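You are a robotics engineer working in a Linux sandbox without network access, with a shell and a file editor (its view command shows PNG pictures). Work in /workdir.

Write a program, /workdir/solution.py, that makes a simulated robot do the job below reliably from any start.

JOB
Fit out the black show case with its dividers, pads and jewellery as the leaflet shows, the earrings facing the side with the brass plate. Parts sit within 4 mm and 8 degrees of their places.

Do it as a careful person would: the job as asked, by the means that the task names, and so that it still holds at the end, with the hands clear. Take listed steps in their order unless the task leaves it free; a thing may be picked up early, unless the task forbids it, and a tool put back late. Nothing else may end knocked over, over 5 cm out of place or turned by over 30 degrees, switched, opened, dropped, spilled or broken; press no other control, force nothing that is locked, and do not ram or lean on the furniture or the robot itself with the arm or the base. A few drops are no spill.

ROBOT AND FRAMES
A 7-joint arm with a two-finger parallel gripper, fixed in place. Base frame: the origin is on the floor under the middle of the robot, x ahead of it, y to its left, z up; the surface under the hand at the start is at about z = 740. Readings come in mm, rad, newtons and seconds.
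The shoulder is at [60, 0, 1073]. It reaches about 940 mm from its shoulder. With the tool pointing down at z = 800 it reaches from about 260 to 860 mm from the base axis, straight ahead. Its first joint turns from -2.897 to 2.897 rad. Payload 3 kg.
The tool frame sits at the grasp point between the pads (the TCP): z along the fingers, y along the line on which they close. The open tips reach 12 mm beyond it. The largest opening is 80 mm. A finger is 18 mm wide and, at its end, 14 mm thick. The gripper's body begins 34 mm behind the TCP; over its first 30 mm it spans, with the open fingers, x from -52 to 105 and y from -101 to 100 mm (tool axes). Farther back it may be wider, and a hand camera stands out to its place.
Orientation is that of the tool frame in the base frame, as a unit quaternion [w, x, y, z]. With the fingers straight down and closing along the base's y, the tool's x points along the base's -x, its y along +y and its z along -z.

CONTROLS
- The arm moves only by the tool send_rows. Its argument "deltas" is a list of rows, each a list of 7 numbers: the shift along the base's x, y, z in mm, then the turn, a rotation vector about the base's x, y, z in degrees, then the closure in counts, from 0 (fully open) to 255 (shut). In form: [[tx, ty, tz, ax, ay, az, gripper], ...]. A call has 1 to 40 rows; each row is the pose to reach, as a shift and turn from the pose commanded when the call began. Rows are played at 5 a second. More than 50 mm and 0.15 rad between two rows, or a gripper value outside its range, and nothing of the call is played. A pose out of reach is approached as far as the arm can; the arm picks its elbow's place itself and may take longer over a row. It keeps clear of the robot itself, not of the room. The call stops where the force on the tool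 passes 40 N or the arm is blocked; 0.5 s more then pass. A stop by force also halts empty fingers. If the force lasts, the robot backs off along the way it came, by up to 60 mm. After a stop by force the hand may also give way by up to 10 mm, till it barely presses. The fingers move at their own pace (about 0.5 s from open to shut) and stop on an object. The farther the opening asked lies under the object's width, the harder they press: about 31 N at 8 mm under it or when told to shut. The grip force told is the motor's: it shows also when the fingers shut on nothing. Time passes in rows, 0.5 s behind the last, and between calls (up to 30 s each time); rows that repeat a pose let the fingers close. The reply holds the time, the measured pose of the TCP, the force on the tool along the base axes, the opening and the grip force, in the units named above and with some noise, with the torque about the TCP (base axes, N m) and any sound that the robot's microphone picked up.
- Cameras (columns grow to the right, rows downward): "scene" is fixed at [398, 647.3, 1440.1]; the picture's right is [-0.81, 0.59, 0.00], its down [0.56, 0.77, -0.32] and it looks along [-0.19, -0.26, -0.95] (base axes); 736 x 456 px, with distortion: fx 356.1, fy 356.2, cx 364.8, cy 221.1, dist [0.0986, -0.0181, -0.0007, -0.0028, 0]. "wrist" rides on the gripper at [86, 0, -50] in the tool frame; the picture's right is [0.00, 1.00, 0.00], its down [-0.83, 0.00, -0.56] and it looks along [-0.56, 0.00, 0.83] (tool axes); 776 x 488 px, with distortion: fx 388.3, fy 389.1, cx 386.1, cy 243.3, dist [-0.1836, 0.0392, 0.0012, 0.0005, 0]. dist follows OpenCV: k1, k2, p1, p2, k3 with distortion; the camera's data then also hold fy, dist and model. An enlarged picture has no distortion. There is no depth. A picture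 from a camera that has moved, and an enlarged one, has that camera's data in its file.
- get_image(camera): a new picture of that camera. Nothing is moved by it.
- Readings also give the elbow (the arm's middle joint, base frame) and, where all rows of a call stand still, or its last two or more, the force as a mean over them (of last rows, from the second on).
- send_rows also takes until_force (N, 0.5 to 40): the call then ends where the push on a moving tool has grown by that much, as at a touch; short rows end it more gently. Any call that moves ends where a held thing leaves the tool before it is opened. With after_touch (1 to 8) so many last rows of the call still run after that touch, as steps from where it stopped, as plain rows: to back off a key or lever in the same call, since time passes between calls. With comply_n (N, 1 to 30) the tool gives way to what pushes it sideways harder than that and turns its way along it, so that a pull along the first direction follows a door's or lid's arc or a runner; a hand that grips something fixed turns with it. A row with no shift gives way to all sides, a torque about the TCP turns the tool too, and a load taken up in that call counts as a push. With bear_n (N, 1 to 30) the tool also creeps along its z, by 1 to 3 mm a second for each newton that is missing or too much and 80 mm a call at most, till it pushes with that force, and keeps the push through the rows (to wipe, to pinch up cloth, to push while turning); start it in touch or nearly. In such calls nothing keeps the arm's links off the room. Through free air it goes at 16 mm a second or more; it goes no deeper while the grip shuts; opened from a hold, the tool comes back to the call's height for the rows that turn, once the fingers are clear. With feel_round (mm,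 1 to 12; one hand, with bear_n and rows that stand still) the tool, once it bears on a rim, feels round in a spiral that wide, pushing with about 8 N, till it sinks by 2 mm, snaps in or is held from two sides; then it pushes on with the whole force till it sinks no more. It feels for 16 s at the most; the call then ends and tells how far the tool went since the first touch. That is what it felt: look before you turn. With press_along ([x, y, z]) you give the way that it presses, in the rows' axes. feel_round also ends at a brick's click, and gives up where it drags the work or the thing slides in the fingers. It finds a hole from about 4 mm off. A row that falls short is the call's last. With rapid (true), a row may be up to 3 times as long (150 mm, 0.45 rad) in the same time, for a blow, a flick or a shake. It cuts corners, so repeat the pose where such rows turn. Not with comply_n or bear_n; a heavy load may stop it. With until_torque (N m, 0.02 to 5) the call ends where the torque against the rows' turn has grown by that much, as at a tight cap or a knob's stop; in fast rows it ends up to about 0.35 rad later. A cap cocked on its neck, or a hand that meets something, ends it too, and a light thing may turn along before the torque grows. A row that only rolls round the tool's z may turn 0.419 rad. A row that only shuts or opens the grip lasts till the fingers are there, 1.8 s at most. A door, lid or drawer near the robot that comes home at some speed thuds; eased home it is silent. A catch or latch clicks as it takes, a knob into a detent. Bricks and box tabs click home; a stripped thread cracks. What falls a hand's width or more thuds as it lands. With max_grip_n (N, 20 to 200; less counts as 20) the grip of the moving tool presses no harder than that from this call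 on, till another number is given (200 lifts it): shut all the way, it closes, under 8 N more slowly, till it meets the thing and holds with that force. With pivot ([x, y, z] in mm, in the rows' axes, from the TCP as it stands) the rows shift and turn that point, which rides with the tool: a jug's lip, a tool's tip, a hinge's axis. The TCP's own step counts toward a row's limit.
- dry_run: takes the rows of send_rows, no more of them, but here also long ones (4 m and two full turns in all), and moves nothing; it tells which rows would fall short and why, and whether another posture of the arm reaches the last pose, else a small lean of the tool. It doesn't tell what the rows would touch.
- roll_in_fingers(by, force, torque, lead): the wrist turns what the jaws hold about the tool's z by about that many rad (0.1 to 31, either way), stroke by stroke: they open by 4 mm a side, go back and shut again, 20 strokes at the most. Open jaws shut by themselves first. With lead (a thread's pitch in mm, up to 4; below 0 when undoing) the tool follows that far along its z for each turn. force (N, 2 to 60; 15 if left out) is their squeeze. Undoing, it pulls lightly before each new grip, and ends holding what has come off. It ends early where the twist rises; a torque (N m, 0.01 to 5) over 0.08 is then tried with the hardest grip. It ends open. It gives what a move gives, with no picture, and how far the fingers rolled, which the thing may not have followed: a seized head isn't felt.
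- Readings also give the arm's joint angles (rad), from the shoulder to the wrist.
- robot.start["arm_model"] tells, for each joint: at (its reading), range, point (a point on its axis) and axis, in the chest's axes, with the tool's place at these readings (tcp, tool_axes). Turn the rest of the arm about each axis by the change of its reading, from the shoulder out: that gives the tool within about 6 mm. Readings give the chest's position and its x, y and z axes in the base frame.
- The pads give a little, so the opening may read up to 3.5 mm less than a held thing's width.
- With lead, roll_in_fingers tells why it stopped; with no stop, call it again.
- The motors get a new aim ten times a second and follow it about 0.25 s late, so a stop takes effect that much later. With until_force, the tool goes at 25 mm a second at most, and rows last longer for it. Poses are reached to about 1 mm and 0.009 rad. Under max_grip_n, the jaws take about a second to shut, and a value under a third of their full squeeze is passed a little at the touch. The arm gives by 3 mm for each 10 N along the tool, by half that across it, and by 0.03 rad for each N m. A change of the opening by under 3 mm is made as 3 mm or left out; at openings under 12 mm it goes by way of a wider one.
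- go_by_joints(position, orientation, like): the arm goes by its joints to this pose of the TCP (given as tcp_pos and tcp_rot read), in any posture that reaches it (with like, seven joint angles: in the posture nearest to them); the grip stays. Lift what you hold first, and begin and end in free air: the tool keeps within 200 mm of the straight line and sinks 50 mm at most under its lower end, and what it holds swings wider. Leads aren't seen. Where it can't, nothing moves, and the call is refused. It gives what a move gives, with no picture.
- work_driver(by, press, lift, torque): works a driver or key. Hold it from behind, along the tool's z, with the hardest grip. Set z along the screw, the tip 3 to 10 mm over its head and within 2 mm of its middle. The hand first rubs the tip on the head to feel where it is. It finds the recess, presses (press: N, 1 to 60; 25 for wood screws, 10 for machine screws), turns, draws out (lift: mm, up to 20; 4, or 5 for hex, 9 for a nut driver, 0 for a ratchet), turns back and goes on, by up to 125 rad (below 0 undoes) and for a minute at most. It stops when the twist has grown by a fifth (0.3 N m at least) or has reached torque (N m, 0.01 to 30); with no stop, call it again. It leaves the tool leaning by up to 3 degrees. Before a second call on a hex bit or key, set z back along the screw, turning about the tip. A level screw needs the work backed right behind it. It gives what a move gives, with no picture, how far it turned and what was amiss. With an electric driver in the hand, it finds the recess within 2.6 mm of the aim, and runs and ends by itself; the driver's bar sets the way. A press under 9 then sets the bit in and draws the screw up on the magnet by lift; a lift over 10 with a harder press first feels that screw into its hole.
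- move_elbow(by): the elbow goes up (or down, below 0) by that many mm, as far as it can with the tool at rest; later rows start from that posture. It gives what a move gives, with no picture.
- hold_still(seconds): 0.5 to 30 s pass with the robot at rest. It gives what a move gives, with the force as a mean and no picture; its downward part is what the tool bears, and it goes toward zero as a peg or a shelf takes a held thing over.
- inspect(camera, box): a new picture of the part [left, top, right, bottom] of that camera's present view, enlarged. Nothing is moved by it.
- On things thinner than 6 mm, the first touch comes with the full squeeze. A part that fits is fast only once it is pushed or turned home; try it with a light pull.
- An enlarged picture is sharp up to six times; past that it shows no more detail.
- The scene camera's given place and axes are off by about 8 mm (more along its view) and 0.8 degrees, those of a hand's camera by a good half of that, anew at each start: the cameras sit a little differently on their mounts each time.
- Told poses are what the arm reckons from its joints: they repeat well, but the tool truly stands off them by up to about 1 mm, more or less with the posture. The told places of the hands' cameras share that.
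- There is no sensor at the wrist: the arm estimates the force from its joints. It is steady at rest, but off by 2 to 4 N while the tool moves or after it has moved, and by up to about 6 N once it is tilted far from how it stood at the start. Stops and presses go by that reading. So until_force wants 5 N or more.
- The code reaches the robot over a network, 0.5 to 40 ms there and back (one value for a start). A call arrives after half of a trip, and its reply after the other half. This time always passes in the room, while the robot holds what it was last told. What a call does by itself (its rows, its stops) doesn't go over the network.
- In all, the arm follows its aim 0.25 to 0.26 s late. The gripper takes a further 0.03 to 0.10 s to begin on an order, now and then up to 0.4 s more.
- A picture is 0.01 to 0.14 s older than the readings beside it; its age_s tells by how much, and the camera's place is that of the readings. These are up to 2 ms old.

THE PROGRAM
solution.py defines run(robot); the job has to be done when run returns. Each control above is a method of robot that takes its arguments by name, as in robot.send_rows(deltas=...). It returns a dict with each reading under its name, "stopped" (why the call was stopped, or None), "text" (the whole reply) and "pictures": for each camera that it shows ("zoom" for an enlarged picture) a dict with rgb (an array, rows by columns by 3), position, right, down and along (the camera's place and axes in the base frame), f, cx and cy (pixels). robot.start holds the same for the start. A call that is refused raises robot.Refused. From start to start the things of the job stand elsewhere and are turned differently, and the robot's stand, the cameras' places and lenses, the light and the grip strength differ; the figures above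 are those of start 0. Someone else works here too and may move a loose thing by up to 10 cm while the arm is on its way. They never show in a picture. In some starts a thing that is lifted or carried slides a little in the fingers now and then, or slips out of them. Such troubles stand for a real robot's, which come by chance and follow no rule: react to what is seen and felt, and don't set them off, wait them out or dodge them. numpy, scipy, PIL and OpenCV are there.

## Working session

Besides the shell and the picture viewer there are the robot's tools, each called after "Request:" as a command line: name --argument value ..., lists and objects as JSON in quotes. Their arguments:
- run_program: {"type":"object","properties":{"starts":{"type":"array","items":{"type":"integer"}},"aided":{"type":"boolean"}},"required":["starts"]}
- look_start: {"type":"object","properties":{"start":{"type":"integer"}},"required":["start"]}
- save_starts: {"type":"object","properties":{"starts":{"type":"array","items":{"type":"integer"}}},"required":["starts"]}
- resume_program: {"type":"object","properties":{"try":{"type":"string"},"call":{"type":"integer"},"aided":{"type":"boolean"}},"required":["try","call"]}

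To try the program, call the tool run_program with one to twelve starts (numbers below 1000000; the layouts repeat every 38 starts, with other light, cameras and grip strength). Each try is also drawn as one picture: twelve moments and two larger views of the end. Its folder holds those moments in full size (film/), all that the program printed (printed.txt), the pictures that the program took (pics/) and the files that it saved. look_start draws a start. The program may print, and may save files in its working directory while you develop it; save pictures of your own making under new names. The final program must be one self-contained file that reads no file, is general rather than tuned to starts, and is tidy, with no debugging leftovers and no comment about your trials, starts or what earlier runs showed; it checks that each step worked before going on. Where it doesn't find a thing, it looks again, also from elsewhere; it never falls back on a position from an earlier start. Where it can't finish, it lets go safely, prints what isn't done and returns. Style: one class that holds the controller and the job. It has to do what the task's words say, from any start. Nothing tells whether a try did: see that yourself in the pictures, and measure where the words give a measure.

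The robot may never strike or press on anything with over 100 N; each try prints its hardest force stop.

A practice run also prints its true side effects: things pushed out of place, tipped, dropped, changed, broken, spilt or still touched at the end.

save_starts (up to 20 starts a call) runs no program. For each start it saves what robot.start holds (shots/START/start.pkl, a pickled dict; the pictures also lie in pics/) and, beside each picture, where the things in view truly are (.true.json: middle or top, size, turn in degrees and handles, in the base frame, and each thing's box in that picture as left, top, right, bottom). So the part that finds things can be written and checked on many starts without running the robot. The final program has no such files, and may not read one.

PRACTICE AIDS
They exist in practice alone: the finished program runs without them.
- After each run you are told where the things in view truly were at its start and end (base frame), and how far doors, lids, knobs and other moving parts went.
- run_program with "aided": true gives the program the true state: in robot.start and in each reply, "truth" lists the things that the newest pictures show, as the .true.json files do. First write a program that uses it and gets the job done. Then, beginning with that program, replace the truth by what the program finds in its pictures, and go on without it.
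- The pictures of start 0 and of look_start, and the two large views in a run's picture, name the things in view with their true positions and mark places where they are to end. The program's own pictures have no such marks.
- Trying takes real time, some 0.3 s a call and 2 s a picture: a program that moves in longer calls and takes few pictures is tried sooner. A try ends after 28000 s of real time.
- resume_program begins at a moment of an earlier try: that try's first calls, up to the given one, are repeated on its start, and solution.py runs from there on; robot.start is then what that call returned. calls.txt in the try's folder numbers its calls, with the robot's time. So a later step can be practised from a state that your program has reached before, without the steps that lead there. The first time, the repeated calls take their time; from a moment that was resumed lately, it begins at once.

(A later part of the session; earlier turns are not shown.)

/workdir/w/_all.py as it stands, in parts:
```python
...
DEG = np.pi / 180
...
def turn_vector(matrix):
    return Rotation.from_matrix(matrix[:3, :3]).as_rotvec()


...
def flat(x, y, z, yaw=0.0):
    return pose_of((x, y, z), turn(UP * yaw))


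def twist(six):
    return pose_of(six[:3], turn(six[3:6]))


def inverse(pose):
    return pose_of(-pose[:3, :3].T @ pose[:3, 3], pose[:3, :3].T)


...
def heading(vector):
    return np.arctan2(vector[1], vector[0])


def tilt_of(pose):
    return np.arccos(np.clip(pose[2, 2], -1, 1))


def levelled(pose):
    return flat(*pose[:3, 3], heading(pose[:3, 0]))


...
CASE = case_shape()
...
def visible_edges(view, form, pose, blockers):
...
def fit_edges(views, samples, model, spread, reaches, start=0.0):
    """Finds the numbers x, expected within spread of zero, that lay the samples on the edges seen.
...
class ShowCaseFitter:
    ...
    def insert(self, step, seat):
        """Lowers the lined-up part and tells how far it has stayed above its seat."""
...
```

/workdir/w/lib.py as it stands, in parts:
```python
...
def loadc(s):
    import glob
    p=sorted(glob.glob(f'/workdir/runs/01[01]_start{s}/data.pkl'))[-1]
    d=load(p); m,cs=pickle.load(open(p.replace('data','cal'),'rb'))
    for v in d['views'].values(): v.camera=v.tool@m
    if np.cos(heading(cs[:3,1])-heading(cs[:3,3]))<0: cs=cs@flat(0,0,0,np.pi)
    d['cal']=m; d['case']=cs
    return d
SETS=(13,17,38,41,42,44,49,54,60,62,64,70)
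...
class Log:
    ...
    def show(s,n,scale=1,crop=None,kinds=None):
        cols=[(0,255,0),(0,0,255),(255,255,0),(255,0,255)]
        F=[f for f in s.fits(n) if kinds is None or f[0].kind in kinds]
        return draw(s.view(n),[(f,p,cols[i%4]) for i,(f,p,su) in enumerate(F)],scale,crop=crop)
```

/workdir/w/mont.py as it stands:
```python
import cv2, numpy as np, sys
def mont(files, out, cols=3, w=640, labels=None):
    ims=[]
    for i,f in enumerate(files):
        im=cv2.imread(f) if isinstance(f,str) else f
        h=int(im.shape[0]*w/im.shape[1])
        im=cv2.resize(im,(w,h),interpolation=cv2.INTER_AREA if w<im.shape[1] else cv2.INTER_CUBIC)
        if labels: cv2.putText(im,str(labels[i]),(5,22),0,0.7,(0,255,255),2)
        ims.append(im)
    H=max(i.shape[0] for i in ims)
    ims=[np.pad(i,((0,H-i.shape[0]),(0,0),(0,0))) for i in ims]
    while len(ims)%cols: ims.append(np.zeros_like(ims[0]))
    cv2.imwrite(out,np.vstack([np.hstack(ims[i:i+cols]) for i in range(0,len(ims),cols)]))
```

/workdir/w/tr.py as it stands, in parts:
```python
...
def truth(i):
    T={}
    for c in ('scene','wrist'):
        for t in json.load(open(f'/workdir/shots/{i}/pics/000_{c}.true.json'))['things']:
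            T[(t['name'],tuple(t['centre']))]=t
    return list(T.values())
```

```bash
cd /workdir && cat w/build.py w/dev.py w/main.py w/lib.py w/show.py w/tr.py w/t1.py w/t7.py; ls runs; ls runs/012_start2; cat runs/012_start2/printed.txt
```

```text
import sys,glob,pickle,base64,argparse
a=argparse.ArgumentParser(); a.add_argument('--resume',nargs=2); a.add_argument('--loud',default='examine plan take line_up insert check_seat'); a.add_argument('--main',default='w/main.py'); a.add_argument('--final',action='store_true'); a.add_argument('-v',type=int,default=1); a.add_argument('--nokeep',action='store_true')
a=a.parse_args()
src=''.join(open(f).read() for f in sorted(glob.glob('/workdir/src/*.py')))
if not a.final:
    res=None
    if a.resume:
        L=pickle.load(open(f'/workdir/runs/{a.resume[0]}/log.pkl','rb')); i=int(a.resume[1]); n,st=L['steps'][i]
        res=(n,i,base64.b64encode(pickle.dumps(st)).decode(),base64.b64encode(pickle.dumps(L['start'])).decode()); print('resume',a.resume[0],'call',n)
    src+=f'\nRESUME={res!r}\nLOUD={a.loud!r}\nVERBOSE={a.v}\nKEEP={not a.nokeep}\n'+open('/workdir/w/dev.py').read()+open('/workdir/'+a.main).read()
compile(src,'solution.py','exec'); open('/workdir/solution.py','w').write(src)


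# ======== development harness
import pickle,base64,time,traceback
np.set_printoptions(precision=2,suppress=True,linewidth=200)
class Counting:
    def __init__(s,robot,n0): s.r=robot; s.start=robot.start; s.Refused=robot.Refused; s.n=n0; s.t=robot.start.get('t',0); s.pic=0; s.truth=robot.start.get('truth')
    def __getattr__(s,k):
        f=getattr(s.r,k)
        def g(**kw):
            s.n+=1; r=f(**kw); s.t=r.get('t',s.t)
            if k=='get_image': s.pic+=1; s.truth=r.get('truth')
            if k=='send_rows' and (r['stopped'] or 'out of reach' in r['text']): print('   ! call',s.n,'stopped:',r['stopped'],'F',r['force'],'' if r['stopped'] else r['text'][:300])
            if k=='send_rows' and ('sound' in r['text'] or 'thud' in r['text'] or 'click' in r['text']): print('   ! sound',s.n,[l for l in r['text'].split('\n') if 'sound' in l or 'thud' in l or 'click' in l])
            if k=='dry_run' and 'fall short' in r['text'] and VERBOSE>1: print('   dry',r['text'][:200])
            return r
        return g
def state_of(s):
    return dict(mount=s.mount,told=s.told_mount,aim=s.aim,grip=s.grip,table_z=s.table_z,middle=s.middle,facing=s.facing,poses=[(x.pose,x.seat) for x in s.things],held=None if s.held is None else [x is s.held for x in s.things].index(True),hold=s.hold,home=s.holder_home)
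def set_state(s,d):
    s.mount,s.told_mount,s.aim,s.grip,s.table_z,s.middle,s.facing,s.hold,s.holder_home=[d[k] for k in 'mount told aim grip table_z middle facing hold home'.split()]
    for x,(p,q) in zip(s.things,d['poses']): x.pose,x.seat=p,q
    s.held=None if d['held'] is None else s.things[d['held']]
def brief(x):
    if isinstance(x,SimpleNamespace):
        if hasattr(x,'name'): return x.name
        if hasattr(x,'image'): return 'view%d'%x.n
        if hasattr(x,'mouth'): return '%s/%s'%(x.form.kind,x.colour)
        if hasattr(x,'take'): return 'plan(c%.1f lean %.0f/%.0f yaw %.0f/%.0f open %.0f%s)'%(x.cost,tilt_of(x.take@pose_of(axes=TOOL_DOWN))/DEG,tilt_of(x.put@pose_of(axes=TOOL_DOWN))/DEG,heading(-x.take[:3,0])/DEG,heading(-x.put[:3,0])/DEG,x.opening,' spare'*x.grip.spare)
        return 'ns'
    if isinstance(x,np.ndarray) and x.shape==(4,4): return 'P(%.1f %.1f %.1f y%.2f t%.1f)'%(*x[:3,3],heading(x[:3,0])/DEG,tilt_of(x)/DEG)
    if isinstance(x,(list,tuple)): return '['+','.join(brief(y) for y in x[:4])+']'
    if isinstance(x,(float,np.floating)): return '%.3g'%x
    return str(x)
def run(robot):
    R=Counting(robot,RESUME[0] if RESUME else 0)
    if RESUME:
        R.start=dict(pickle.loads(base64.b64decode(RESUME[3])),**{k:robot.start[k] for k in ('tcp_pos','tcp_rot','force','grip_width','stopped')})
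    s=ShowCaseFitter(R); LOG={'views':[],'fits':[],'steps':{}}; t0=time.time(); sup=[]
    if RESUME: set_state(s,pickle.loads(base64.b64decode(RESUME[2])))
    look=s.look
    def lk():
        v=look(); v.n=len(LOG['views']); LOG['views'].append(dict(call=R.n,truth=R.truth,state=state_of(s),jpg=cv2.imencode('.png',(v.image[...,::-1]*255+.5).astype(np.uint8))[1] if KEEP else None,**{k:getattr(v,k) for k in ('tool','camera','focal','centre','dist','fingers')})); return v
    s.look=lk
    bf=globals()['best_fit']
    def bfit(views,form,*a,**k):
        r=bf(views,form,*a,**k); LOG['fits'].append(([v.n for v in views],form.kind,r[0],r[1])); sup.append('%s:%.2f'%(form.kind[:4],r[1])); return r
    globals()['best_fit']=bfit
    def wrap(name,always):
        f=getattr(s,name)
        def g(*a,**k):
            if name=='fit_part':
                i=[x is a[0] for x in STEPS].index(True); LOG['steps'].setdefault(i,(R.n,state_of(s))); print('== step',i,brief(a[0]),'call',R.n,'t %.0f real %.0f'%(R.t,time.time()-t0))
            n=len(sup); r=f(*a,**k)
            if always or r is None or r is False:
                extra=''
                if name=='refit_held': extra=brief(pose_of(axes=TOOL_DOWN)@s.hold)
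                if name=='take': extra='open %.1f'%s.opening
                if name=='insert': extra='F %s'%s.force
                print('  ',name,*[brief(x) for x in a if not isinstance(x,list)][:2],'->',brief(r),' '.join(sup[n:][-6:]),extra,'v%d'%(len(LOG['views'])-1))
            return r
        g.__name__=name; setattr(s,name,g)
    for name in LOUD.split():
        if hasattr(s,name): wrap(name,True)
    for name in 'fit_part travel view_of refit refit_case refit_held refit_base is_there examine seek seek_case take plan line_up'.split():
        if name not in LOUD.split(): wrap(name,False)
    s.dev=lambda *a: print('     ',*[brief(x) if not (isinstance(x,np.ndarray) and x.shape!=(4,4)) else str(x.ravel()) for x in a])
    try: main(s,RESUME[1] if RESUME else None)
    except Exception: traceback.print_exc(file=__import__('sys').stdout)
    finally:
        print('end t %.0f real %.0f'%(R.t,time.time()-t0))
        LOG['start']={k:(v if k!='pictures' else {'wrist':{a:b for a,b in v['wrist'].items() if a!='rgb'}}) for k,v in R.start.items() if k not in ('text','truth')}
        pickle.dump(LOG,open('log.pkl','wb'))
def main(s,first):
    if first is None:
        print('prepare',s.prepare(),[x.name for x in s.things if x.pose is None])
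    s.do_job(first or 0)
import pickle,sys,numpy as np
_src=''.join(open('/workdir/src/'+f).read() for f in sorted(__import__('os').listdir('/workdir/src')) if f.endswith('.py'))
exec(compile(_src,'/workdir/w/_all.py','exec'),globals())
open('/workdir/w/_all.py','w').write(_src)
sys.path.insert(0,'/workdir/w')
from mont import mont
np.set_printoptions(precision=2,suppress=True,linewidth=170)
def load(path):
    d=pickle.load(open(path,'rb'))
    for v in d['views'].values(): v.image=v.image.astype(np.float32)/255; v.places={}; v.field=edge_field(v.image,.8)
    return d
def bgr(view): return np.ascontiguousarray((view.image[...,::-1]*255).clip(0,255).astype(np.uint8))
def draw(view,items,scale=2,blockers=(),up=True,crop=None):
    im=cv2.resize(bgr(view),None,fx=scale,fy=scale,interpolation=cv2.INTER_CUBIC)
    allp=[]
    for it in items:
        form,pose=it[:2]; col=it[2] if len(it)>2 else (0,255,0)
        e=visible_edges(view,form,pose,blockers)
        if not len(e): continue
        px=(project(view,carry(inverse(view.camera)@pose,e[:,:3]))+.5)*scale-.5; allp.append(px)
        for p in px: cv2.circle(im,(int(round(p[0]*16)),int(round(p[1]*16))),14,col,-1,cv2.LINE_AA,4)
    if crop and allp:
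        a=np.vstack(allp); c=(a.min(0)+a.max(0))/2; h=max((a.max(0)-a.min(0)).max()/2+crop*scale,20)
        im=cv2.getRectSubPix(im,(int(2*h),int(2*h)),(float(c[0]),float(c[1])))
    return np.ascontiguousarray(im[::-1,::-1]) if up else im
def loadc(s):
    import glob
    p=sorted(glob.glob(f'/workdir/runs/01[01]_start{s}/data.pkl'))[-1]
    d=load(p); m,cs=pickle.load(open(p.replace('data','cal'),'rb'))
    for v in d['views'].values(): v.camera=v.tool@m
    if np.cos(heading(cs[:3,1])-heading(cs[:3,3]))<0: cs=cs@flat(0,0,0,np.pi)
    d['cal']=m; d['case']=cs
    return d
SETS=(13,17,38,41,42,44,49,54,60,62,64,70)
class FakeRobot:
    class Refused(Exception): pass
    def __init__(s): s.start=pickle.load(open('/workdir/shots/0/start.pkl','rb'))
    def dry_run(s,**k): return {'text':'every row is in reach'}
def fitter(d):
    f=ShowCaseFitter(FakeRobot()); f.mount=d['cal']; f.case.pose=d['case']; f.table_z=d['case'][2,3]-9; f.facing=heading(d['case'][:3,1]); return f
def compare(f,T):
    o=''
    for it in f.things:
        if it.pose is None: o+=' MISSING:'+it.name; continue
        c=carry(it.pose,(0,0,it.form.height/2)); key={'long':'long','short':'short','cream':'cream','blue':'blue','red':'red '}.get(it.form.kind,it.form.kind)
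        ts=[t for t in T if key in t['name'].replace('earring','') and (it.form.turns in(2,4) or it.colour in t['name'])]
        if not ts or it in f.things[:5]: continue
        t=min(ts,key=lambda t:np.linalg.norm(c-t['centre'])); e=c-t['centre']+[0,0,.7]
        dy=(heading(it.pose[:3,0])/DEG-t['yaw']); m=360/it.form.turns if it.form.turns else 1e-9; dy=(dy+m/2)%m-m/2
        dt=tilt_of(it.pose)/DEG-t['tilt']
        if np.linalg.norm(e)>1.8 or abs(dy)>1.5 or abs(dt)>2.5: o+=' [%s %s y%.1f t%.0f/%d]'%(it.name,e.round(1),dy,tilt_of(it.pose)/DEG,t['tilt'])
    return o
def ortho(view,frame,half,step):
    u,v=np.meshgrid(*[np.arange(-h,h+step/2,step) for h in half])
    c=sample(view.image,project(view,carry(inverse(view.camera)@frame,np.stack([u,v,0*u],-1))),cv2.INTER_CUBIC)
    return np.ascontiguousarray((c[::-1,:,::-1]*255).clip(0,255).astype(np.uint8))
def grid(im,half,step,every=10):
    for t in range(-int(half[0])//every*every,int(half[0])+1,every):
        x=int((t+half[0])/step); cv2.line(im,(x,0),(x,8 if t%50 else 20),(0,255,255)); cv2.line(im,(x,im.shape[0]-(8 if t%50 else 20)),(x,im.shape[0]),(0,255,255))
    for t in range(-int(half[1])//every*every,int(half[1])+1,every):
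        y=int((half[1]-t)/step); cv2.line(im,(0,y),(8 if t%50 else 20,y),(0,255,255)); cv2.line(im,(im.shape[1]-(8 if t%50 else 20),y),(im.shape[1],y),(0,255,255))
    return im
FORMS={f.kind:f for f in (CASE,LONG,SHORT,CREAM,BLUE,RED,RING,BANGLE,CARD,DIVIDER_HOLDER,CARD_HOLDER,BOARD,LEAFLET)}
class Log:
    def __init__(s,run):
        s.d=pickle.load(open(f'/workdir/runs/{run}/log.pkl','rb')); s.c={}
    def view(s,n):
        if n not in s.c:
            r=s.d['views'][n]; im=cv2.imdecode(r['jpg'],1)[...,::-1].astype(np.float32)/255
            s.c[n]=SimpleNamespace(image=im,field=edge_field(im,.8),places={},n=n,**{k:r[k] for k in ('tool','camera','focal','centre','dist','fingers')})
        return s.c[n]
    def fits(s,n): return [(FORMS[k],p,su) for vs,k,p,su in s.d['fits'] if vs[-1]==n]
    def fitter(s,n):
        f=ShowCaseFitter(FakeRobot()); d=s.d['views'][n]['state']
        f.mount,f.told_mount,f.aim,f.grip,f.table_z,f.middle,f.facing,f.hold,f.holder_home=[d[k] for k in 'mount told aim grip table_z middle facing hold home'.split()]
        for x,(p,q) in zip(f.things,d['poses']): x.pose,x.seat=p,q
        f.held=None if d['held'] is None else f.things[d['held']]; f.tool=s.d['views'][n]['tool']; f.dev=lambda *a:None
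        return f
    def show(s,n,scale=1,crop=None,kinds=None):
        cols=[(0,255,0),(0,0,255),(255,255,0),(255,0,255)]
        F=[f for f in s.fits(n) if kinds is None or f[0].kind in kinds]
        return draw(s.view(n),[(f,p,cols[i%4]) for i,(f,p,su) in enumerate(F)],scale,crop=crop)
import sys; sys.path.insert(0,'/workdir/w')
from lib import *
L=Log(sys.argv[1]); ns=[int(x) for x in sys.argv[2].split(',')]; cols=int(sys.argv[3]) if len(sys.argv)>3 else 2; w=int(sys.argv[4]) if len(sys.argv)>4 else 776
mont([L.show(n,1) for n in ns],'/workdir/w/m.png',cols,w,ns)
import pickle,json,numpy as np
def truth(i):
    T={}
    for c in ('scene','wrist'):
        for t in json.load(open(f'/workdir/shots/{i}/pics/000_{c}.true.json'))['things']:
            T[(t['name'],tuple(t['centre']))]=t
    return list(T.values())
import sys,time,glob; sys.path.insert(0,'/workdir/w')
from lib import *
for p in sorted(glob.glob('runs/01[01]_*/data.pkl')):
    d=load(p); V=d['views']; c=[t for t in d['start_truth'] if 'case' in t['name']][0]
    vs=[V[k] for k in ('cal0','cal1','cal2','cal3','survey2')]
    f=[find_case(v) for v in vs]
    t=time.time(); m,cs,s2=calibrate(vs,[a for a,b in f],d['mount']); t2=time.time()-t
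    dm=inverse(d['mount'])@m
    print(p[9:17],np.array([b for a,b in f]),'| %.2f'%s2,cs[:3,3]-c['centre']+[0,0,15],((heading(cs[:3,0])/DEG-c['yaw']+90)%180-90).round(2),dm[:3,3],turn_vector(dm)*1e3,'%.1fs'%t2)
    pickle.dump((m,cs),open(p.replace('data','cal'),'wb'))
import sys,time,glob; sys.path.insert(0,'/workdir/w')
from lib import *
for s in map(int,sys.argv[1:]) if sys.argv[1:] else SETS:
    t0=time.time()
    d=loadc(s); V=d['views']; vs=[V[k] for k in ('survey0','survey2','survey1')]
    f=fitter(d); f.view_of=lambda *a,**k: None
    pl=f.find_plate([V[k] for k in ('cal0','cal1','cal2','cal3','survey2')])
    f.spot(vs)
    B=inverse(f.board.pose)
    print(s,pl,round(heading((B@f.case.pose)[:3,0])/DEG),*[(B@x.pose)[:2,3].round(1) for x in (f.divider_holder,f.card_holder) if x.pose is not None],compare(f,d['start_truth']),'%.0fs'%(time.time()-t0),flush=True)
    pickle.dump([x.pose for x in f.things],open(f'w/poses{s}.pkl','wb'))
002_start1
004_start2
005_start2
006_start2
007_start2
008_start2
009_start2
010_start13
010_start17
011_start38
011_start41
011_start42
011_start44
011_start49
011_start54
011_start60
011_start62
011_start64
011_start70
012_start2
calls.txt
film
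film.png
log.pkl
pics
printed.txt
solution.py
prepare False ['cloth board', 'leaflet', 'wood divider holder', 'wood card holder', 'pale wood long', 'pale wood short', 'pale wood short', 'cream', 'cream', 'cream', 'blue', 'red', 'blue', 'silver bangle', 'gold ring', 'gold bangle', 'silver ring', 'black card', 'teal card', 'pink card']
== step 0 long/pale wood call 36 t 46 real 35
   examine pale wood long -> view17 bang:0.54 bang:0.57 ring:0.54 ring:0.60 ring:0.54 long:0.92  v17
   plan pale wood long -> plan(c0.5 lean 0/0 yaw 89/89 open 16)   v17
   take pale wood long plan(c0.5 lean 0/0 yaw 89/89 open 16) -> True long:0.92 open 3.1 v18
   refit_held view19 1.5 -> True long:0.72 P(51.1 -0.2 -21.8 y-0.25 t0.4) v19
   refit_base view19 long/pale wood -> P(558.2 6.5 753.0 y89.27 t0.1) case:0.88  v19
      miss [  0.79  -1.2  -32.82   0.79  -0.6  -31.28] [-0.7 -0.8  1.5]
   refit_held view20 1.5 -> True long:0.90 P(51.1 -0.3 -20.8 y-0.30 t0.3) v20
   refit_base view20 long/pale wood -> P(558.8 6.6 753.4 y89.29 t0.2) case:0.77  v20
      miss [-0.02 -0.98  0.78 -0.01 -1.26 -1.49] [ 0.4 -0.7  2.5]
   refit_held view21 1.5 -> True long:0.90 P(51.1 -0.3 -20.7 y-0.29 t0.3) v21
   refit_base view21 long/pale wood -> P(558.1 6.7 753.3 y89.32 t0.2) case:0.80  v21
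      miss [ 0.35  0.38 -0.51  0.34  0.68 -0.59] [-0.3  0.   1.3]
   refit_held view22 1.5 -> True long:0.90 P(51.1 -0.3 -20.7 y-0.29 t0.3) v22
   refit_base view22 long/pale wood -> P(558.2 6.8 753.0 y89.31 t0.2) case:0.78  v22
      miss [-0.44 -0.16 -0.22 -0.44 -0.02 -0.27] [0.  0.7 1.4]
   refit_held view23 1.5 -> True long:0.92 P(51.1 -0.3 -20.9 y-0.30 t0.1) v23
   refit_base view23 long/pale wood -> P(558.3 6.7 753.0 y89.35 t0.2) case:0.74  v23
      miss [0.13 0.21 0.2  0.13 0.37 0.9 ] [0.2 0.3 1.4]
   line_up long/pale wood P(558.4 7.0 753.1 y89.33 t0.0) -> P(558.3 6.7 753.0 y89.35 t0.0) long:0.90 case:0.80 long:0.90 case:0.78 long:0.92 case:0.74  v23
   ! call 96 stopped: stopped in row 14: the force on the tool changed by as much as was asked; the commanded pose now lies on the row's line, as far along as the tool got F [-0.4, -1.0, 2.7] 
   insert long/pale wood P(558.3 6.7 753.0 y89.35 t0.0) -> 2.91  F [-0.4 -1.   2.7] v23
   check_seat pale wood long long/pale wood -> [3.87,0.025] case:0.93 long:0.96  v24
   fit_part long/pale wood -> False long:0.90 case:0.78 long:0.92 case:0.74 case:0.93 long:0.96  v24
end t 150 real 147
```

```bash
cd /workdir && cat > w/t10.py <<'E'
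import sys; sys.path.insert(0,'/workdir/w')
from lib import *
L=Log('012_start2')
for vs,k,p,su in L.d['fits'][:40]:
    print(vs,k,p[:3,3],(heading(p[:3,0])/DEG).round(2),(tilt_of(p)/DEG).round(2),round(su,2))
st=L.d['views'][7]['state']
print(inverse(st['told'])@st['mount'])
T=L.d['views'][7]['truth']
for t in T: print(t['name'],t['centre'],t['size'],t['yaw'],t.get('tilt'))
for n in range(len(L.d['views'])):
    v=L.d['views'][n]; print(n,v['call'],v['tool'][:3,3],(heading(-v['tool'][:3,0])/DEG).round(),(np.arccos(-v['tool'][2,2])/DEG).round())
print([ (t['name'],t['centre'],t['yaw']) for t in L.d['views'][24]['truth']])
E
OMP_NUM_THREADS=1 python w/t10.py
```

```text
[0] case [557.92   8.03 746.37] 89.79 0.25 0.94
[1] case [559.07   6.7  746.75] 89.8 0.33 0.91
[2] case [559.51   7.4  746.73] 89.83 0.23 0.94
[3] case [557.8    7.52 746.59] -90.23 0.24 0.83
[4] case [558.14   6.5  746.32] -90.23 0.27 0.8
[5] case [558.22   8.15 745.91] 89.71 0.14 0.86
[6, 7, 8] board [493.55   7.09 738.8 ] 89.55 0.08 0.59
[9, 10, 11] board [491.37   6.9  738.76] 89.26 0.04 0.58
[12, 13, 14, 15, 16] board [493.53   7.42 739.17] -90.62 0.03 0.67
[12, 13, 14, 15, 16] leaflet [763.19  14.18 738.73] -90.71 0.05 0.66
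[12, 13, 14, 15, 16] leaflet [763.31  14.25 738.62] -90.7 0.1 0.66
[12, 13, 14, 15, 16] divider holder [381.77   8.61 747.27] 90.17 0.11 0.52
[12, 13, 14, 15, 16] card holder [ 605.22 -273.81  748.1 ] 89.32 0.3 0.51
[12, 13, 14, 15, 16] long [419.12   7.88 753.09] 89.4 0.87 0.65
[12, 13, 14, 15, 16] short [348.37   8.26 752.84] 89.02 0.4 0.73
[12, 13, 14, 15, 16] short [383.64   8.95 752.13] 89.32 0.39 0.61
[12, 13, 14, 15, 16] cream [607.13 316.38 748.41] 89.31 0.47 0.64
[12, 13, 14, 15, 16] cream [607.51 316.36 748.21] 179.41 0.37 0.4
[12, 13, 14, 15, 16] cream [484.99 218.42 748.07] 89.07 0.37 0.65
[12, 13, 14, 15, 16] cream [485.07 218.43 748.01] 179.18 0.41 0.39
[12, 13, 14, 15, 16] cream [616.28 202.57 749.4 ] -121.18 0.17 0.44
[12, 13, 14, 15, 16] cream [616.34 202.59 749.16] -31.12 0.19 0.69
[12, 13, 14, 15, 16] blue [481.94 392.59 747.62] 177.13 0.09 0.72
[12, 13, 14, 15, 16] red [ 507.51 -369.51  746.54] 110.88 0.15 0.58
[12, 13, 14, 15, 16] blue [ 467.62 -172.81  748.11] 91.54 0.23 0.58
[12, 13, 14, 15, 16] card [ 604.89 -189.33  751.7 ] -91.37 2.26 0.64
[12, 13, 14, 15, 16] card [ 605.69 -274.44  750.19] -90.09 2.7 0.64
[12, 13, 14, 15, 16] card [ 603.62 -359.26  752.51] -92.22 2.74 0.62
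[12, 13, 14, 15, 16] bangle [ 395.26 -322.08  747.99] 89.27 0.15 0.54
[12, 13, 14, 15, 16] bangle [337.22 300.66 748.12] 89.28 0.14 0.57
[12, 13, 14, 15, 16] ring [ 535.06 -249.73  748.21] 89.28 0.01 0.54
[12, 13, 14, 15, 16] ring [373.73 199.38 748.45] 89.28 0.05 0.6
[12, 13, 14, 15, 16] ring [ 535.06 -249.73  748.21] 89.28 0.01 0.54
[17] long [418.73   8.15 753.35] 89.26 0.84 0.92
[17, 18] long [418.69   7.73 753.45] 89.37 0.99 0.92
[19] long [557.26   5.68 814.03] 89.13 0.37 0.72
[19] case [558.17   6.47 747.98] 89.27 0.11 0.88
[20] long [557.65   6.63 782.78] 89.35 0.55 0.9
[20] case [558.77   6.62 748.43] 89.29 0.16 0.77
[21] long [558.65   6.32 782.84] 89.25 0.1 0.9
[[ 1.   -0.01 -0.    0.54]
 [ 0.01  1.    0.   -0.95]
 [ 0.   -0.    1.   -1.78]
 [ 0.    0.    0.    1.  ]]
black show case [558.0, 7.0, 764.0] [258.0, 178.0, 30.0] -90.0 0
long divider [418.0, 8.0, 765.0] [243.0, 4.0, 22.0] -90.0 0
short divider [383.0, 8.0, 765.0] [163.0, 4.0, 22.0] -90.0 0
short divider [348.0, 8.0, 765.0] [163.0, 4.0, 22.0] -90.0 0
cream slotted pad [615.0, 204.0, 758.0] [75.0, 75.0, 19.0] 149.0 0
pink earring card [602.0, -358.0, 785.0] [50.0, 5.0, 64.0] -90.0 5
cream slotted pad [605.0, 317.0, 758.0] [75.0, 75.0, 19.0] -90.0 0
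black earring card [603.0, -188.0, 785.0] [50.0, 5.0, 64.0] -90.0 5
cream slotted pad [483.0, 219.0, 758.0] [75.0, 75.0, 19.0] -91.0 0
teal earring card [602.0, -273.0, 785.0] [50.0, 5.0, 64.0] -90.0 5
blue finger pad [480.0, 393.0, 770.0] [75.0, 75.0, 42.0] 177.0 0
gold band ring [372.0, 199.0, 753.0] [23.0, 21.0, 9.0] -101.0 0
narrow gold bangle [335.0, 302.0, 755.0] [60.0, 60.0, 12.0] 78.0 0
blue finger pad [468.0, -172.0, 770.0] [75.0, 75.0, 42.0] 2.0 0
silver band ring [534.0, -249.0, 753.0] [23.0, 21.0, 9.0] -104.0 0
narrow silver bangle [395.0, -322.0, 755.0] [60.0, 60.0, 12.0] 38.0 0
0 4 [ 465.2  -86.  1147.6] -11.0 9.0
1 8 [558.7  16.7 947.6] -90.0 9.0
2 12 [482.5   9.1 930.4] -0.0 14.0
3 16 [556.6  -1.6 947.3] 90.0 9.0
4 20 [537.7  11.  946.7] 170.0 19.0
5 24 [ 517.8    9.2 1072.3] -0.0 12.0
6 28 [ 414.9  299.6 1061.3] -0.0 13.0
7 32 [ 413.9    9.7 1061.4] -0.0 13.0
8 36 [ 413.1 -280.4 1061.7] -0.0 13.0
9 40 [ 414.6  299.4 1061. ] -0.0 13.0
10 44 [ 413.6    9.4 1061. ] -0.0 13.0
11 48 [ 412.8 -280.7 1061.5] -0.0 12.0
12 52 [ 542.2 -410.5 1060.9] -0.0 12.0
13 56 [ 322.8 -130.3 1061.3] -0.0 13.0
14 60 [ 324.1  149.7 1061.3] -0.0 13.0
15 64 [ 545.3  428.5 1060.6] -0.0 13.0
16 68 [ 533.7    9.2 1061.1] -0.0 13.0
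17 72 [381.7   9.8 962.4] -0.0 5.0
18 77 [416.8 -44.  817.7] 89.0 0.0
19 83 [556.5 -45.4 835.8] 89.0 0.0
20 86 [557.1 -44.6 803.3] 90.0 0.0
21 89 [558.  -44.7 803.8] 90.0 0.0
22 92 [557.5 -43.8 803.2] 90.0 0.0
23 95 [557.8 -44.4 802.6] 90.0 0.0
24 102 [468.2   8.9 946.8] -1.0 12.0
[('black show case', [558.0, 7.0, 764.0], -90.0), ('long divider', [558.0, 8.0, 766.0], -90.0), ('short divider', [383.0, 8.0, 765.0], -90.0), ('short divider', [348.0, 8.0, 765.0], -90.0), ('cream slotted pad', [615.0, 204.0, 758.0], 149.0), ('pink earring card', [602.0, -358.0, 785.0], -90.0), ('cream slotted pad', [605.0, 317.0, 758.0], -90.0), ('black earring card', [603.0, -188.0, 785.0], -90.0), ('cream slotted pad', [483.0, 219.0, 758.0], -91.0), ('teal earring card', [602.0, -273.0, 785.0], -90.0), ('blue finger pad', [480.0, 393.0, 770.0], 177.0), ('gold band ring', [372.0, 199.0, 753.0], -101.0), ('narrow gold bangle', [335.0, 302.0, 755.0], 78.0), ('blue finger pad', [468.0, -172.0, 770.0], 2.0), ('silver band ring', [534.0, -249.0, 753.0], -104.0), ('narrow silver bangle', [395.0, -322.0, 755.0], 38.0)]
```

```bash
cd /workdir && cat > w/t11.py <<'E'
import sys,time,glob; sys.path.insert(0,'/workdir/w')
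from lib import *
def refine(views,mount,case,told):
    spread = np.array([6, 6, 6, 0.008, 0.008, 0.008, 15, 15, 8, 0.05])
    def model(x):
        return [inverse(view.tool @ mount @ twist(x[:6])) @ case @ flat(*x[6:]) for view in views]
    for view in views: view.camera = view.tool @ mount
    edges = [visible_edges(view, CASE, case, ()) for view in views]
    x, support = fit_edges(views, lambda _: edges, model, spread, (5,4, 3, 2))
    return mount @ twist(x[:6]), case @ flat(*x[6:]), support,[len(e) for e in edges]
def rep(tag,m,cs,s2,told,c):
    dm=inverse(told)@m
    print(tag,'%.2f'%s2,cs[:3,3]-c['centre']+[0,0,15],((heading(cs[:3,0])/DEG-c['yaw']+90)%180-90).round(2),dm[:3,3],turn_vector(dm)*1e3)
L=Log('012_start2'); st=L.d['views'][7]['state']; c=L.d['views'][7]['truth'][0]
rep('012 a',st['mount'],st['poses'][0][0],0,st['told'],c)
m,cs,s2,n=refine([L.view(i) for i in range(1,9)],st['mount'],st['poses'][0][0],st['told']); rep('012 b',m,cs,s2,st['told'],c); print(n)
m,cs,s2,n=refine([L.view(i) for i in range(0,9)],st['mount'],st['poses'][0][0],st['told']); rep('012 c',m,cs,s2,st['told'],c); print(n)
for s in SETS:
    d=loadc(s); V=d['views']; c=[t for t in d['start_truth'] if 'case' in t['name']][0]
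    rep('%d a'%s,d['cal'],d['case'],0,d['mount'],c)
    m,cs,s2,n=refine([V[k] for k in ('cal0','cal1','cal2','cal3','survey0','survey1','survey2')],d['cal'],d['case'],d['mount']); rep('%d b'%s,m,cs,s2,d['mount'],c)
E
OMP_NUM_THREADS=1 python w/t11.py
```

```text
012 a 0.00 [ 0.39  0.02 -0.89] -0.67 [ 0.54 -0.95 -1.78] [-4.53 -4.75  6.5 ]
012 b 0.85 [ 0.4  -0.01 -0.93] -0.37 [ 0.45 -1.05 -1.78] [-4.82 -3.83  1.56]
[350, 368, 373, 411, 368, 286, 368, 284]
012 c 0.86 [ 0.38 -0.02 -0.86] -0.37 [ 0.4  -0.92 -1.89] [-4.46 -3.63  1.56]
[334, 350, 368, 373, 411, 368, 286, 368, 284]
13 a 0.00 [-0.92 -0.28 -1.15] -0.05 [-5.86  2.76 -9.49] [-1.36 -8.12 -6.87]
13 b 0.85 [-0.9  -0.26 -1.24] -0.18 [-5.59  2.9  -9.37] [-0.64 -9.32 -4.85]
17 a 0.00 [-0.   -0.41 -0.04] -0.22 [ 2.   -5.61  3.14] [ 5.48  3.44 -4.32]
17 b 0.88 [ 0.01 -0.42 -0.1 ] -0.23 [ 2.15 -5.58  3.15] [ 5.74  2.9  -4.35]
38 a 0.00 [-0.24 -0.14 -0.84] 0.03 [-3.6   1.74 -3.75] [0.75 3.86 1.21]
38 b 0.84 [-0.21 -0.12 -1.03] -0.02 [-3.2   1.7  -3.66] [0.95 2.5  1.45]
41 a 0.00 [-0.58  0.02 -0.95] -0.35 [-1.07  1.34  0.18] [-3.83  3.38 -2.71]
41 b 0.83 [-0.57  0.02 -0.96] -0.36 [-0.84  1.46  0.18] [-3.36  2.61 -2.75]
42 a 0.00 [-0.46  0.84 -0.22] 0.02 [ 5.53 -0.76  3.07] [-2.02  2.09  2.99]
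42 b 0.85 [-0.44  0.84 -0.29] 0.06 [ 5.77 -0.72  3.12] [-1.68  1.34  2.01]
44 a 0.00 [-0.47  0.06 -0.8 ] -0.21 [ 0.92 -1.55  6.04] [ -6.5  -11.28  -4.05]
44 b 0.89 [-0.46  0.06 -0.79] -0.2 [ 1.41 -1.49  6.  ] [ -6.29 -12.93  -4.54]
49 a 0.00 [ 0.03  0.56 -0.85] 0.41 [ 1.97  1.47 -5.28] [-7.19 -2.1  -5.84]
49 b 0.88 [ 0.03  0.55 -0.83] 0.35 [ 2.44  1.6  -5.28] [-6.75 -3.79 -5.3 ]
54 a 0.00 [ 0.13 -0.46  0.18] -0.03 [3.87 1.55 5.81] [-0.58  1.37 -4.35]
54 b 0.89 [ 0.13 -0.47  0.18] 0.08 [4.43 1.4  5.79] [-1.05 -0.34 -6.72]
60 a 0.00 [-0.58 -0.34 -1.83] 0.14 [ 0.96  6.96 10.34] [-1.83 11.01  1.66]
60 b 0.88 [-0.58 -0.33 -1.85] 0.12 [ 1.27  7.12 10.44] [-1.2   9.84  1.86]
62 a 0.00 [ 0.51  0.3  -0.92] -0.21 [ 0.35 -1.65  6.67] [0.93 2.95 1.08]
62 b 0.90 [ 0.5   0.29 -0.85] -0.3 [ 0.76 -1.67  6.57] [0.7  1.38 2.17]
64 a 0.00 [-1.03 -0.03 -1.61] -0.33 [-1.36 -4.17  8.62] [-2.79  2.69 -6.17]
64 b 0.89 [-1.04 -0.04 -1.51] -0.3 [-0.96 -4.11  8.54] [-2.78  1.34 -7.03]
70 a 0.00 [-0.54 -0.79 -0.79] -0.22 [ 2.44 -0.56 -0.64] [-0.42  0.29  0.37]
70 b 0.87 [-0.53 -0.79 -0.83] -0.26 [ 2.62 -0.53 -0.59] [-0.2  -0.39  0.86]
```

```bash
cd /workdir && cat > w/t10.py <<'E'
import sys; sys.path.insert(0,'/workdir/w')
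from lib import *
L=Log('012_start2')
for vs,k,p,su in L.d['fits'][40:]:
    print(vs,k,p[:3,3],(heading(p[:3,0])/DEG).round(2),turn_vector(inverse(levelled(p))@p)/DEG,round(su,2))
im=L.show(24,3,crop=10)
cv2.imwrite('w/m.png',im); print(im.shape)
E
OMP_NUM_THREADS=1 python w/t10.py; tail -12 runs/012_start2/calls.txt | cut -c1-300
```

```text
[21] case [558.13   6.68 748.29] 89.32 [-0.03 -0.17 -0.  ] 0.8
[22] long [558.1    7.2  782.26] 89.28 [ 0.12 -0.01  0.  ] 0.9
[22] case [558.19   6.78 748.02] 89.31 [-0.01 -0.16 -0.  ] 0.78
[23] long [558.55   6.58 781.42] 89.32 [-0.33  0.16  0.  ] 0.92
[23] case [558.26   6.72 747.96] 89.35 [-0.02 -0.17 -0.  ] 0.74
[24] case [558.4    6.88 747.86] 89.4 [-0.04 -0.12 -0.  ] 0.93
[24] long [557.15   6.68 756.42] 89.34 [-1.47 -0.03 -0.  ] 0.96
(1344, 1344, 3)
91 136.9 s hold_still
92 137.0 s get_image
93 138.7 s send_rows
94 139.7 s hold_still
95 139.7 s get_image
96 143.4 s send_rows
97 144.4 s send_rows
98 145.9 s send_rows
99 145.9 s dry_run
100 149.5 s send_rows
101 150.5 s hold_still
102 150.6 s get_image
```

View /workdir/w/m.png

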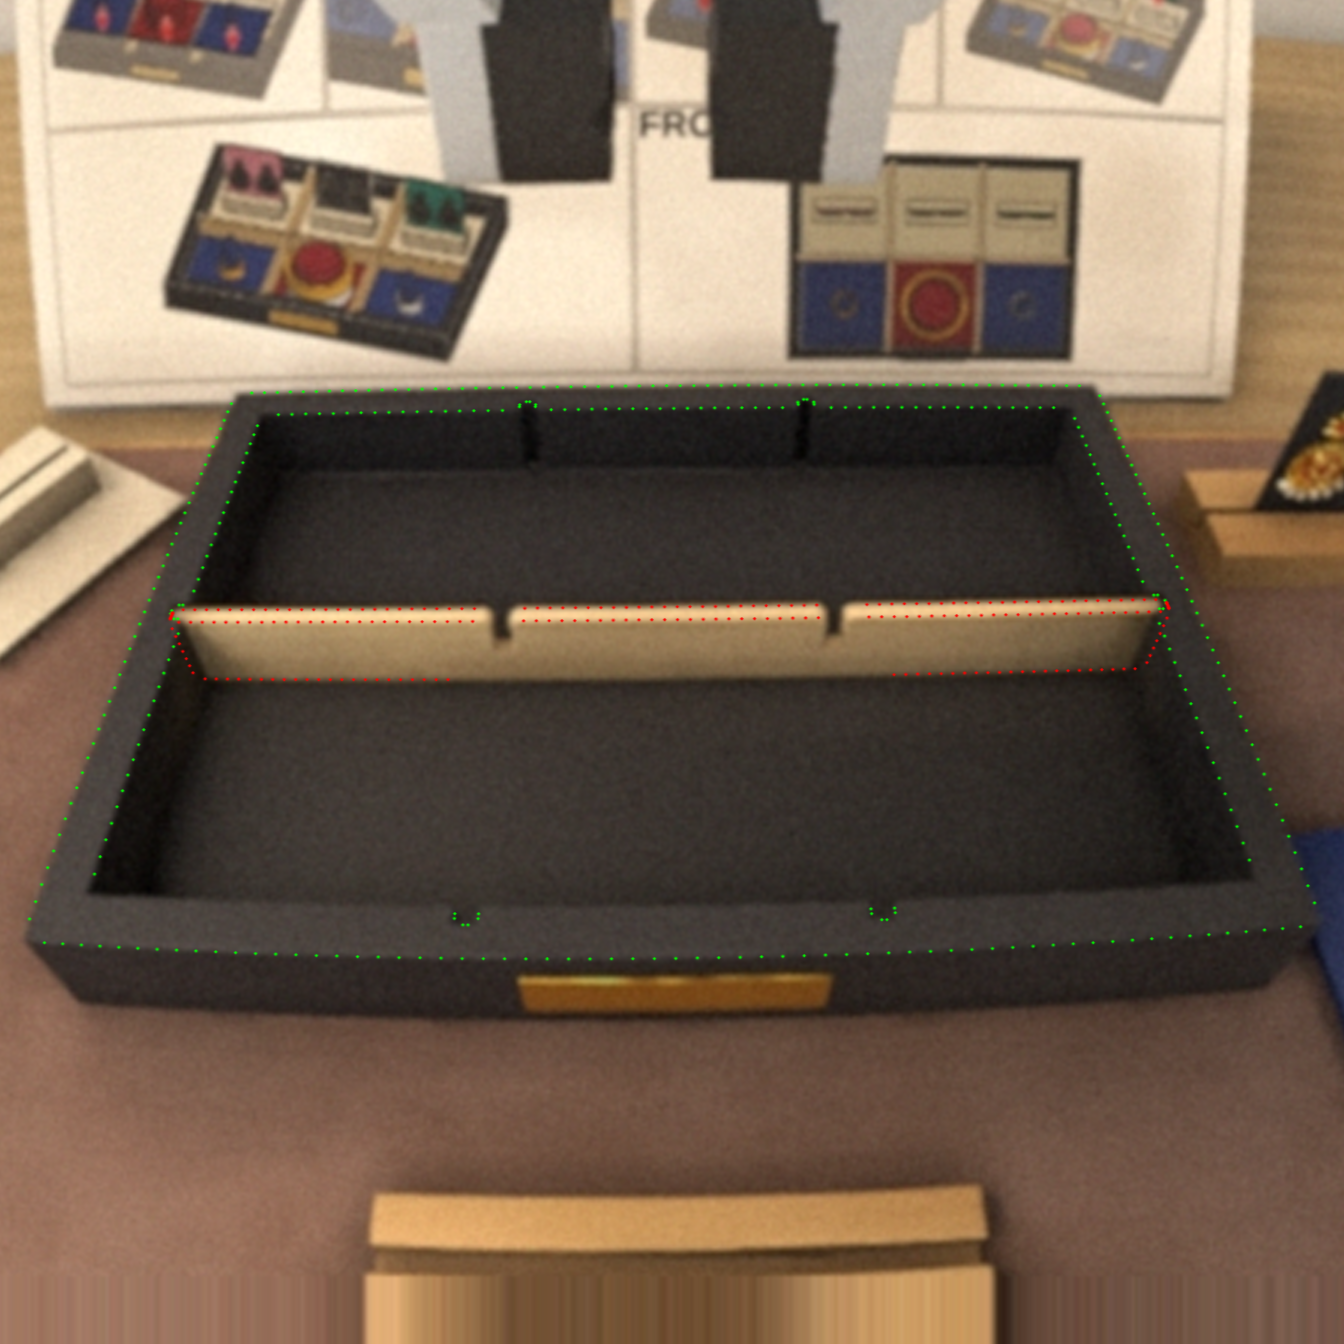

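```bash
cd /workdir && cat w/t9.py; cat > w/t12.py <<'E'
import sys; sys.path.insert(0,'/workdir/w')
from lib import *
from tr import truth
for s in (38,41,42,44,49,54,60,62,64,70):
    d=loadc(s); a=[t for t in d['start_truth'] if 'case' in t['name'] or 'pink' in t['name']]; b=[t for t in truth(s%38) if 'case' in t['name'] or 'pink' in t['name']]
    print(s,[(t['centre'],t['yaw']) for t in a],[(t['centre'],t['yaw']) for t in b])
print(truth(0)[0])
E
OMP_NUM_THREADS=1 python w/t12.py
```

```text
import sys,time,glob; sys.path.insert(0,'/workdir/w')
from lib import *
R={'ring':[],'bangle':[]}
for s in SETS:
    d=loadc(s); V=d['views']; f=fitter(d)
    for x,p in zip(f.things,pickle.load(open(f'w/poses{s}.pkl','rb'))): x.pose=p
    for t in d['start_truth']:
        n='%s@%d'%(t['name'],t['centre'][0])
        if n+'a' not in V or 'pad' in n: continue
        it=min([x for x in f.parts if x.pose is not None],key=lambda x:np.linalg.norm(x.pose[:3,3]-t['centre']))
        vs=[V[n+'a'],V[n+'b']]; best=None
        for dims in ([(8.5,11,9)] if it.form.kind=='ring' else [(25.3,27.3,12),(25.3,28.5,12),(26.1,28,12)]):
            F=band_shape('x',dims[0],dims[1],dims[1] if it.form.kind=='ring' else 30,dims[2]); it.form=SimpleNamespace(**{**vars(F),'kind':it.form.kind})
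            p=it.pose
            if t['tilt']==0: p=flat(*t['centre'][:2],t['foot_top_z'][0]-.7)
            p,su=best_fit(vs,F,[p],(2,2,2,.1 if t['tilt'] else .01,.1 if t['tilt'] else .01,.001),(6,4,2),draws=3000)
            E=[visible_edges(v,F,p,()) for v in vs]
            x=np.zeros(9); D=np.array(dims,float)
            for it_ in range(3):
                def pts(e,x):
                    r=np.hypot(e[:,0],e[:,1]); inner=r<dims[0]+.05
                    k=np.where(inner,(dims[0]+x[6])/dims[0],(dims[1]+x[7])/dims[1])
                    q=e.copy(); q[:,:2]*=k[:,None]; q[:,2]=np.where(e[:,2]<1,-x[8],e[:,2]); q[:,:3]=carry(p@twist(x[:6]),q[:,:3]); q[:,3:6]=q[:,3:6]@p[:3,:3].T; return q
                H=[find_edges(v,inverse(v.camera),pts(e,x),2.5) for v,e in zip(vs,E)]
                res=lambda x:np.concatenate([((project(v,carry(inverse(v.camera),pts(e,x)[:,:3]))-h[0])*h[1]).sum(1)*h[2] for v,e,h in zip(vs,E,H)]+[[x[5]*100]])
                x=least_squares(res,x,loss='soft_l1',f_scale=.4).x
            sc=np.mean(np.concatenate([h[2] for h in H])*np.exp(-(res(x)[:-1]/.8)**2))
            if best is None or sc>best[0]: best=(sc,D+x[6:],tilt_of(p@twist(x[:6]))/DEG-t['tilt'],carry(p@twist(x[:6]),(0,0,(dims[2]-x[8])/2))[2]-t['centre'][2]+.7)
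        R[it.form.kind].append(np.r_[best[0],best[1],best[2],best[3],t['tilt']])
for k,a in R.items():
    a=np.array(a); print(k,len(a),'median',np.median(a,0),'std',a.std(0)); 
    print(' leaning',np.median(a[a[:,-1]>0],0))
print(np.array(R['bangle']))
38 [([608.0, 396.0, 764.0], -45.0), ([899.0, 170.0, 785.0], -45.0)] [([608.0, 396.0, 764.0], -45.0), ([899.0, 170.0, 785.0], -45.0)]
41 [([449.0, 481.0, 764.0], -46.0), ([734.0, 249.0, 785.0], -46.0)] [([449.0, 481.0, 764.0], -46.0), ([734.0, 249.0, 785.0], -46.0)]
42 [([608.0, 325.0, 764.0], -45.0), ([899.0, 100.0, 785.0], -45.0)] [([608.0, 325.0, 764.0], -45.0), ([899.0, 100.0, 785.0], -45.0)]
44 [([530.0, 400.0, 764.0], -47.0), ([811.0, 164.0, 785.0], -47.0)] [([530.0, 400.0, 764.0], -47.0), ([811.0, 164.0, 785.0], -47.0)]
49 [([724.0, -152.0, 764.0], -89.0), ([778.0, -516.0, 785.0], -89.0)] [([724.0, -152.0, 764.0], -89.0), ([778.0, -516.0, 785.0], -89.0)]
54 [([531.0, 387.0, 764.0], -44.0), ([826.0, 167.0, 785.0], -44.0)] [([531.0, 387.0, 764.0], -44.0), ([826.0, 167.0, 785.0], -44.0)]
60 [([431.0, 357.0, 764.0], -47.0), ([714.0, 121.0, 785.0], -47.0)] [([431.0, 357.0, 764.0], -47.0), ([714.0, 121.0, 785.0], -47.0)]
62 [([555.0, -54.0, 764.0], -88.0), ([612.0, -417.0, 785.0], -88.0)] [([555.0, -54.0, 764.0], -88.0), ([612.0, -417.0, 785.0], -88.0)]
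64 [([494.0, 385.0, 764.0], -46.0), ([778.0, 152.0, 785.0], -46.0)] [([494.0, 385.0, 764.0], -46.0), ([778.0, 152.0, 785.0], -46.0)]
70 [([656.0, 364.0, 764.0], -45.0), ([945.0, 136.0, 785.0], -45.0)] [([656.0, 364.0, 764.0], -45.0), ([945.0, 136.0, 785.0], -45.0)]
{'name': 'black show case', 'centre': [608.0, 396.0, 764.0], 'size': [258.0, 178.0, 30.0], 'yaw': -45.0, 'tilt': 0, 'foot_top_z': [749.0, 779.0], 'box': [300, 305, 522, 459]}
```

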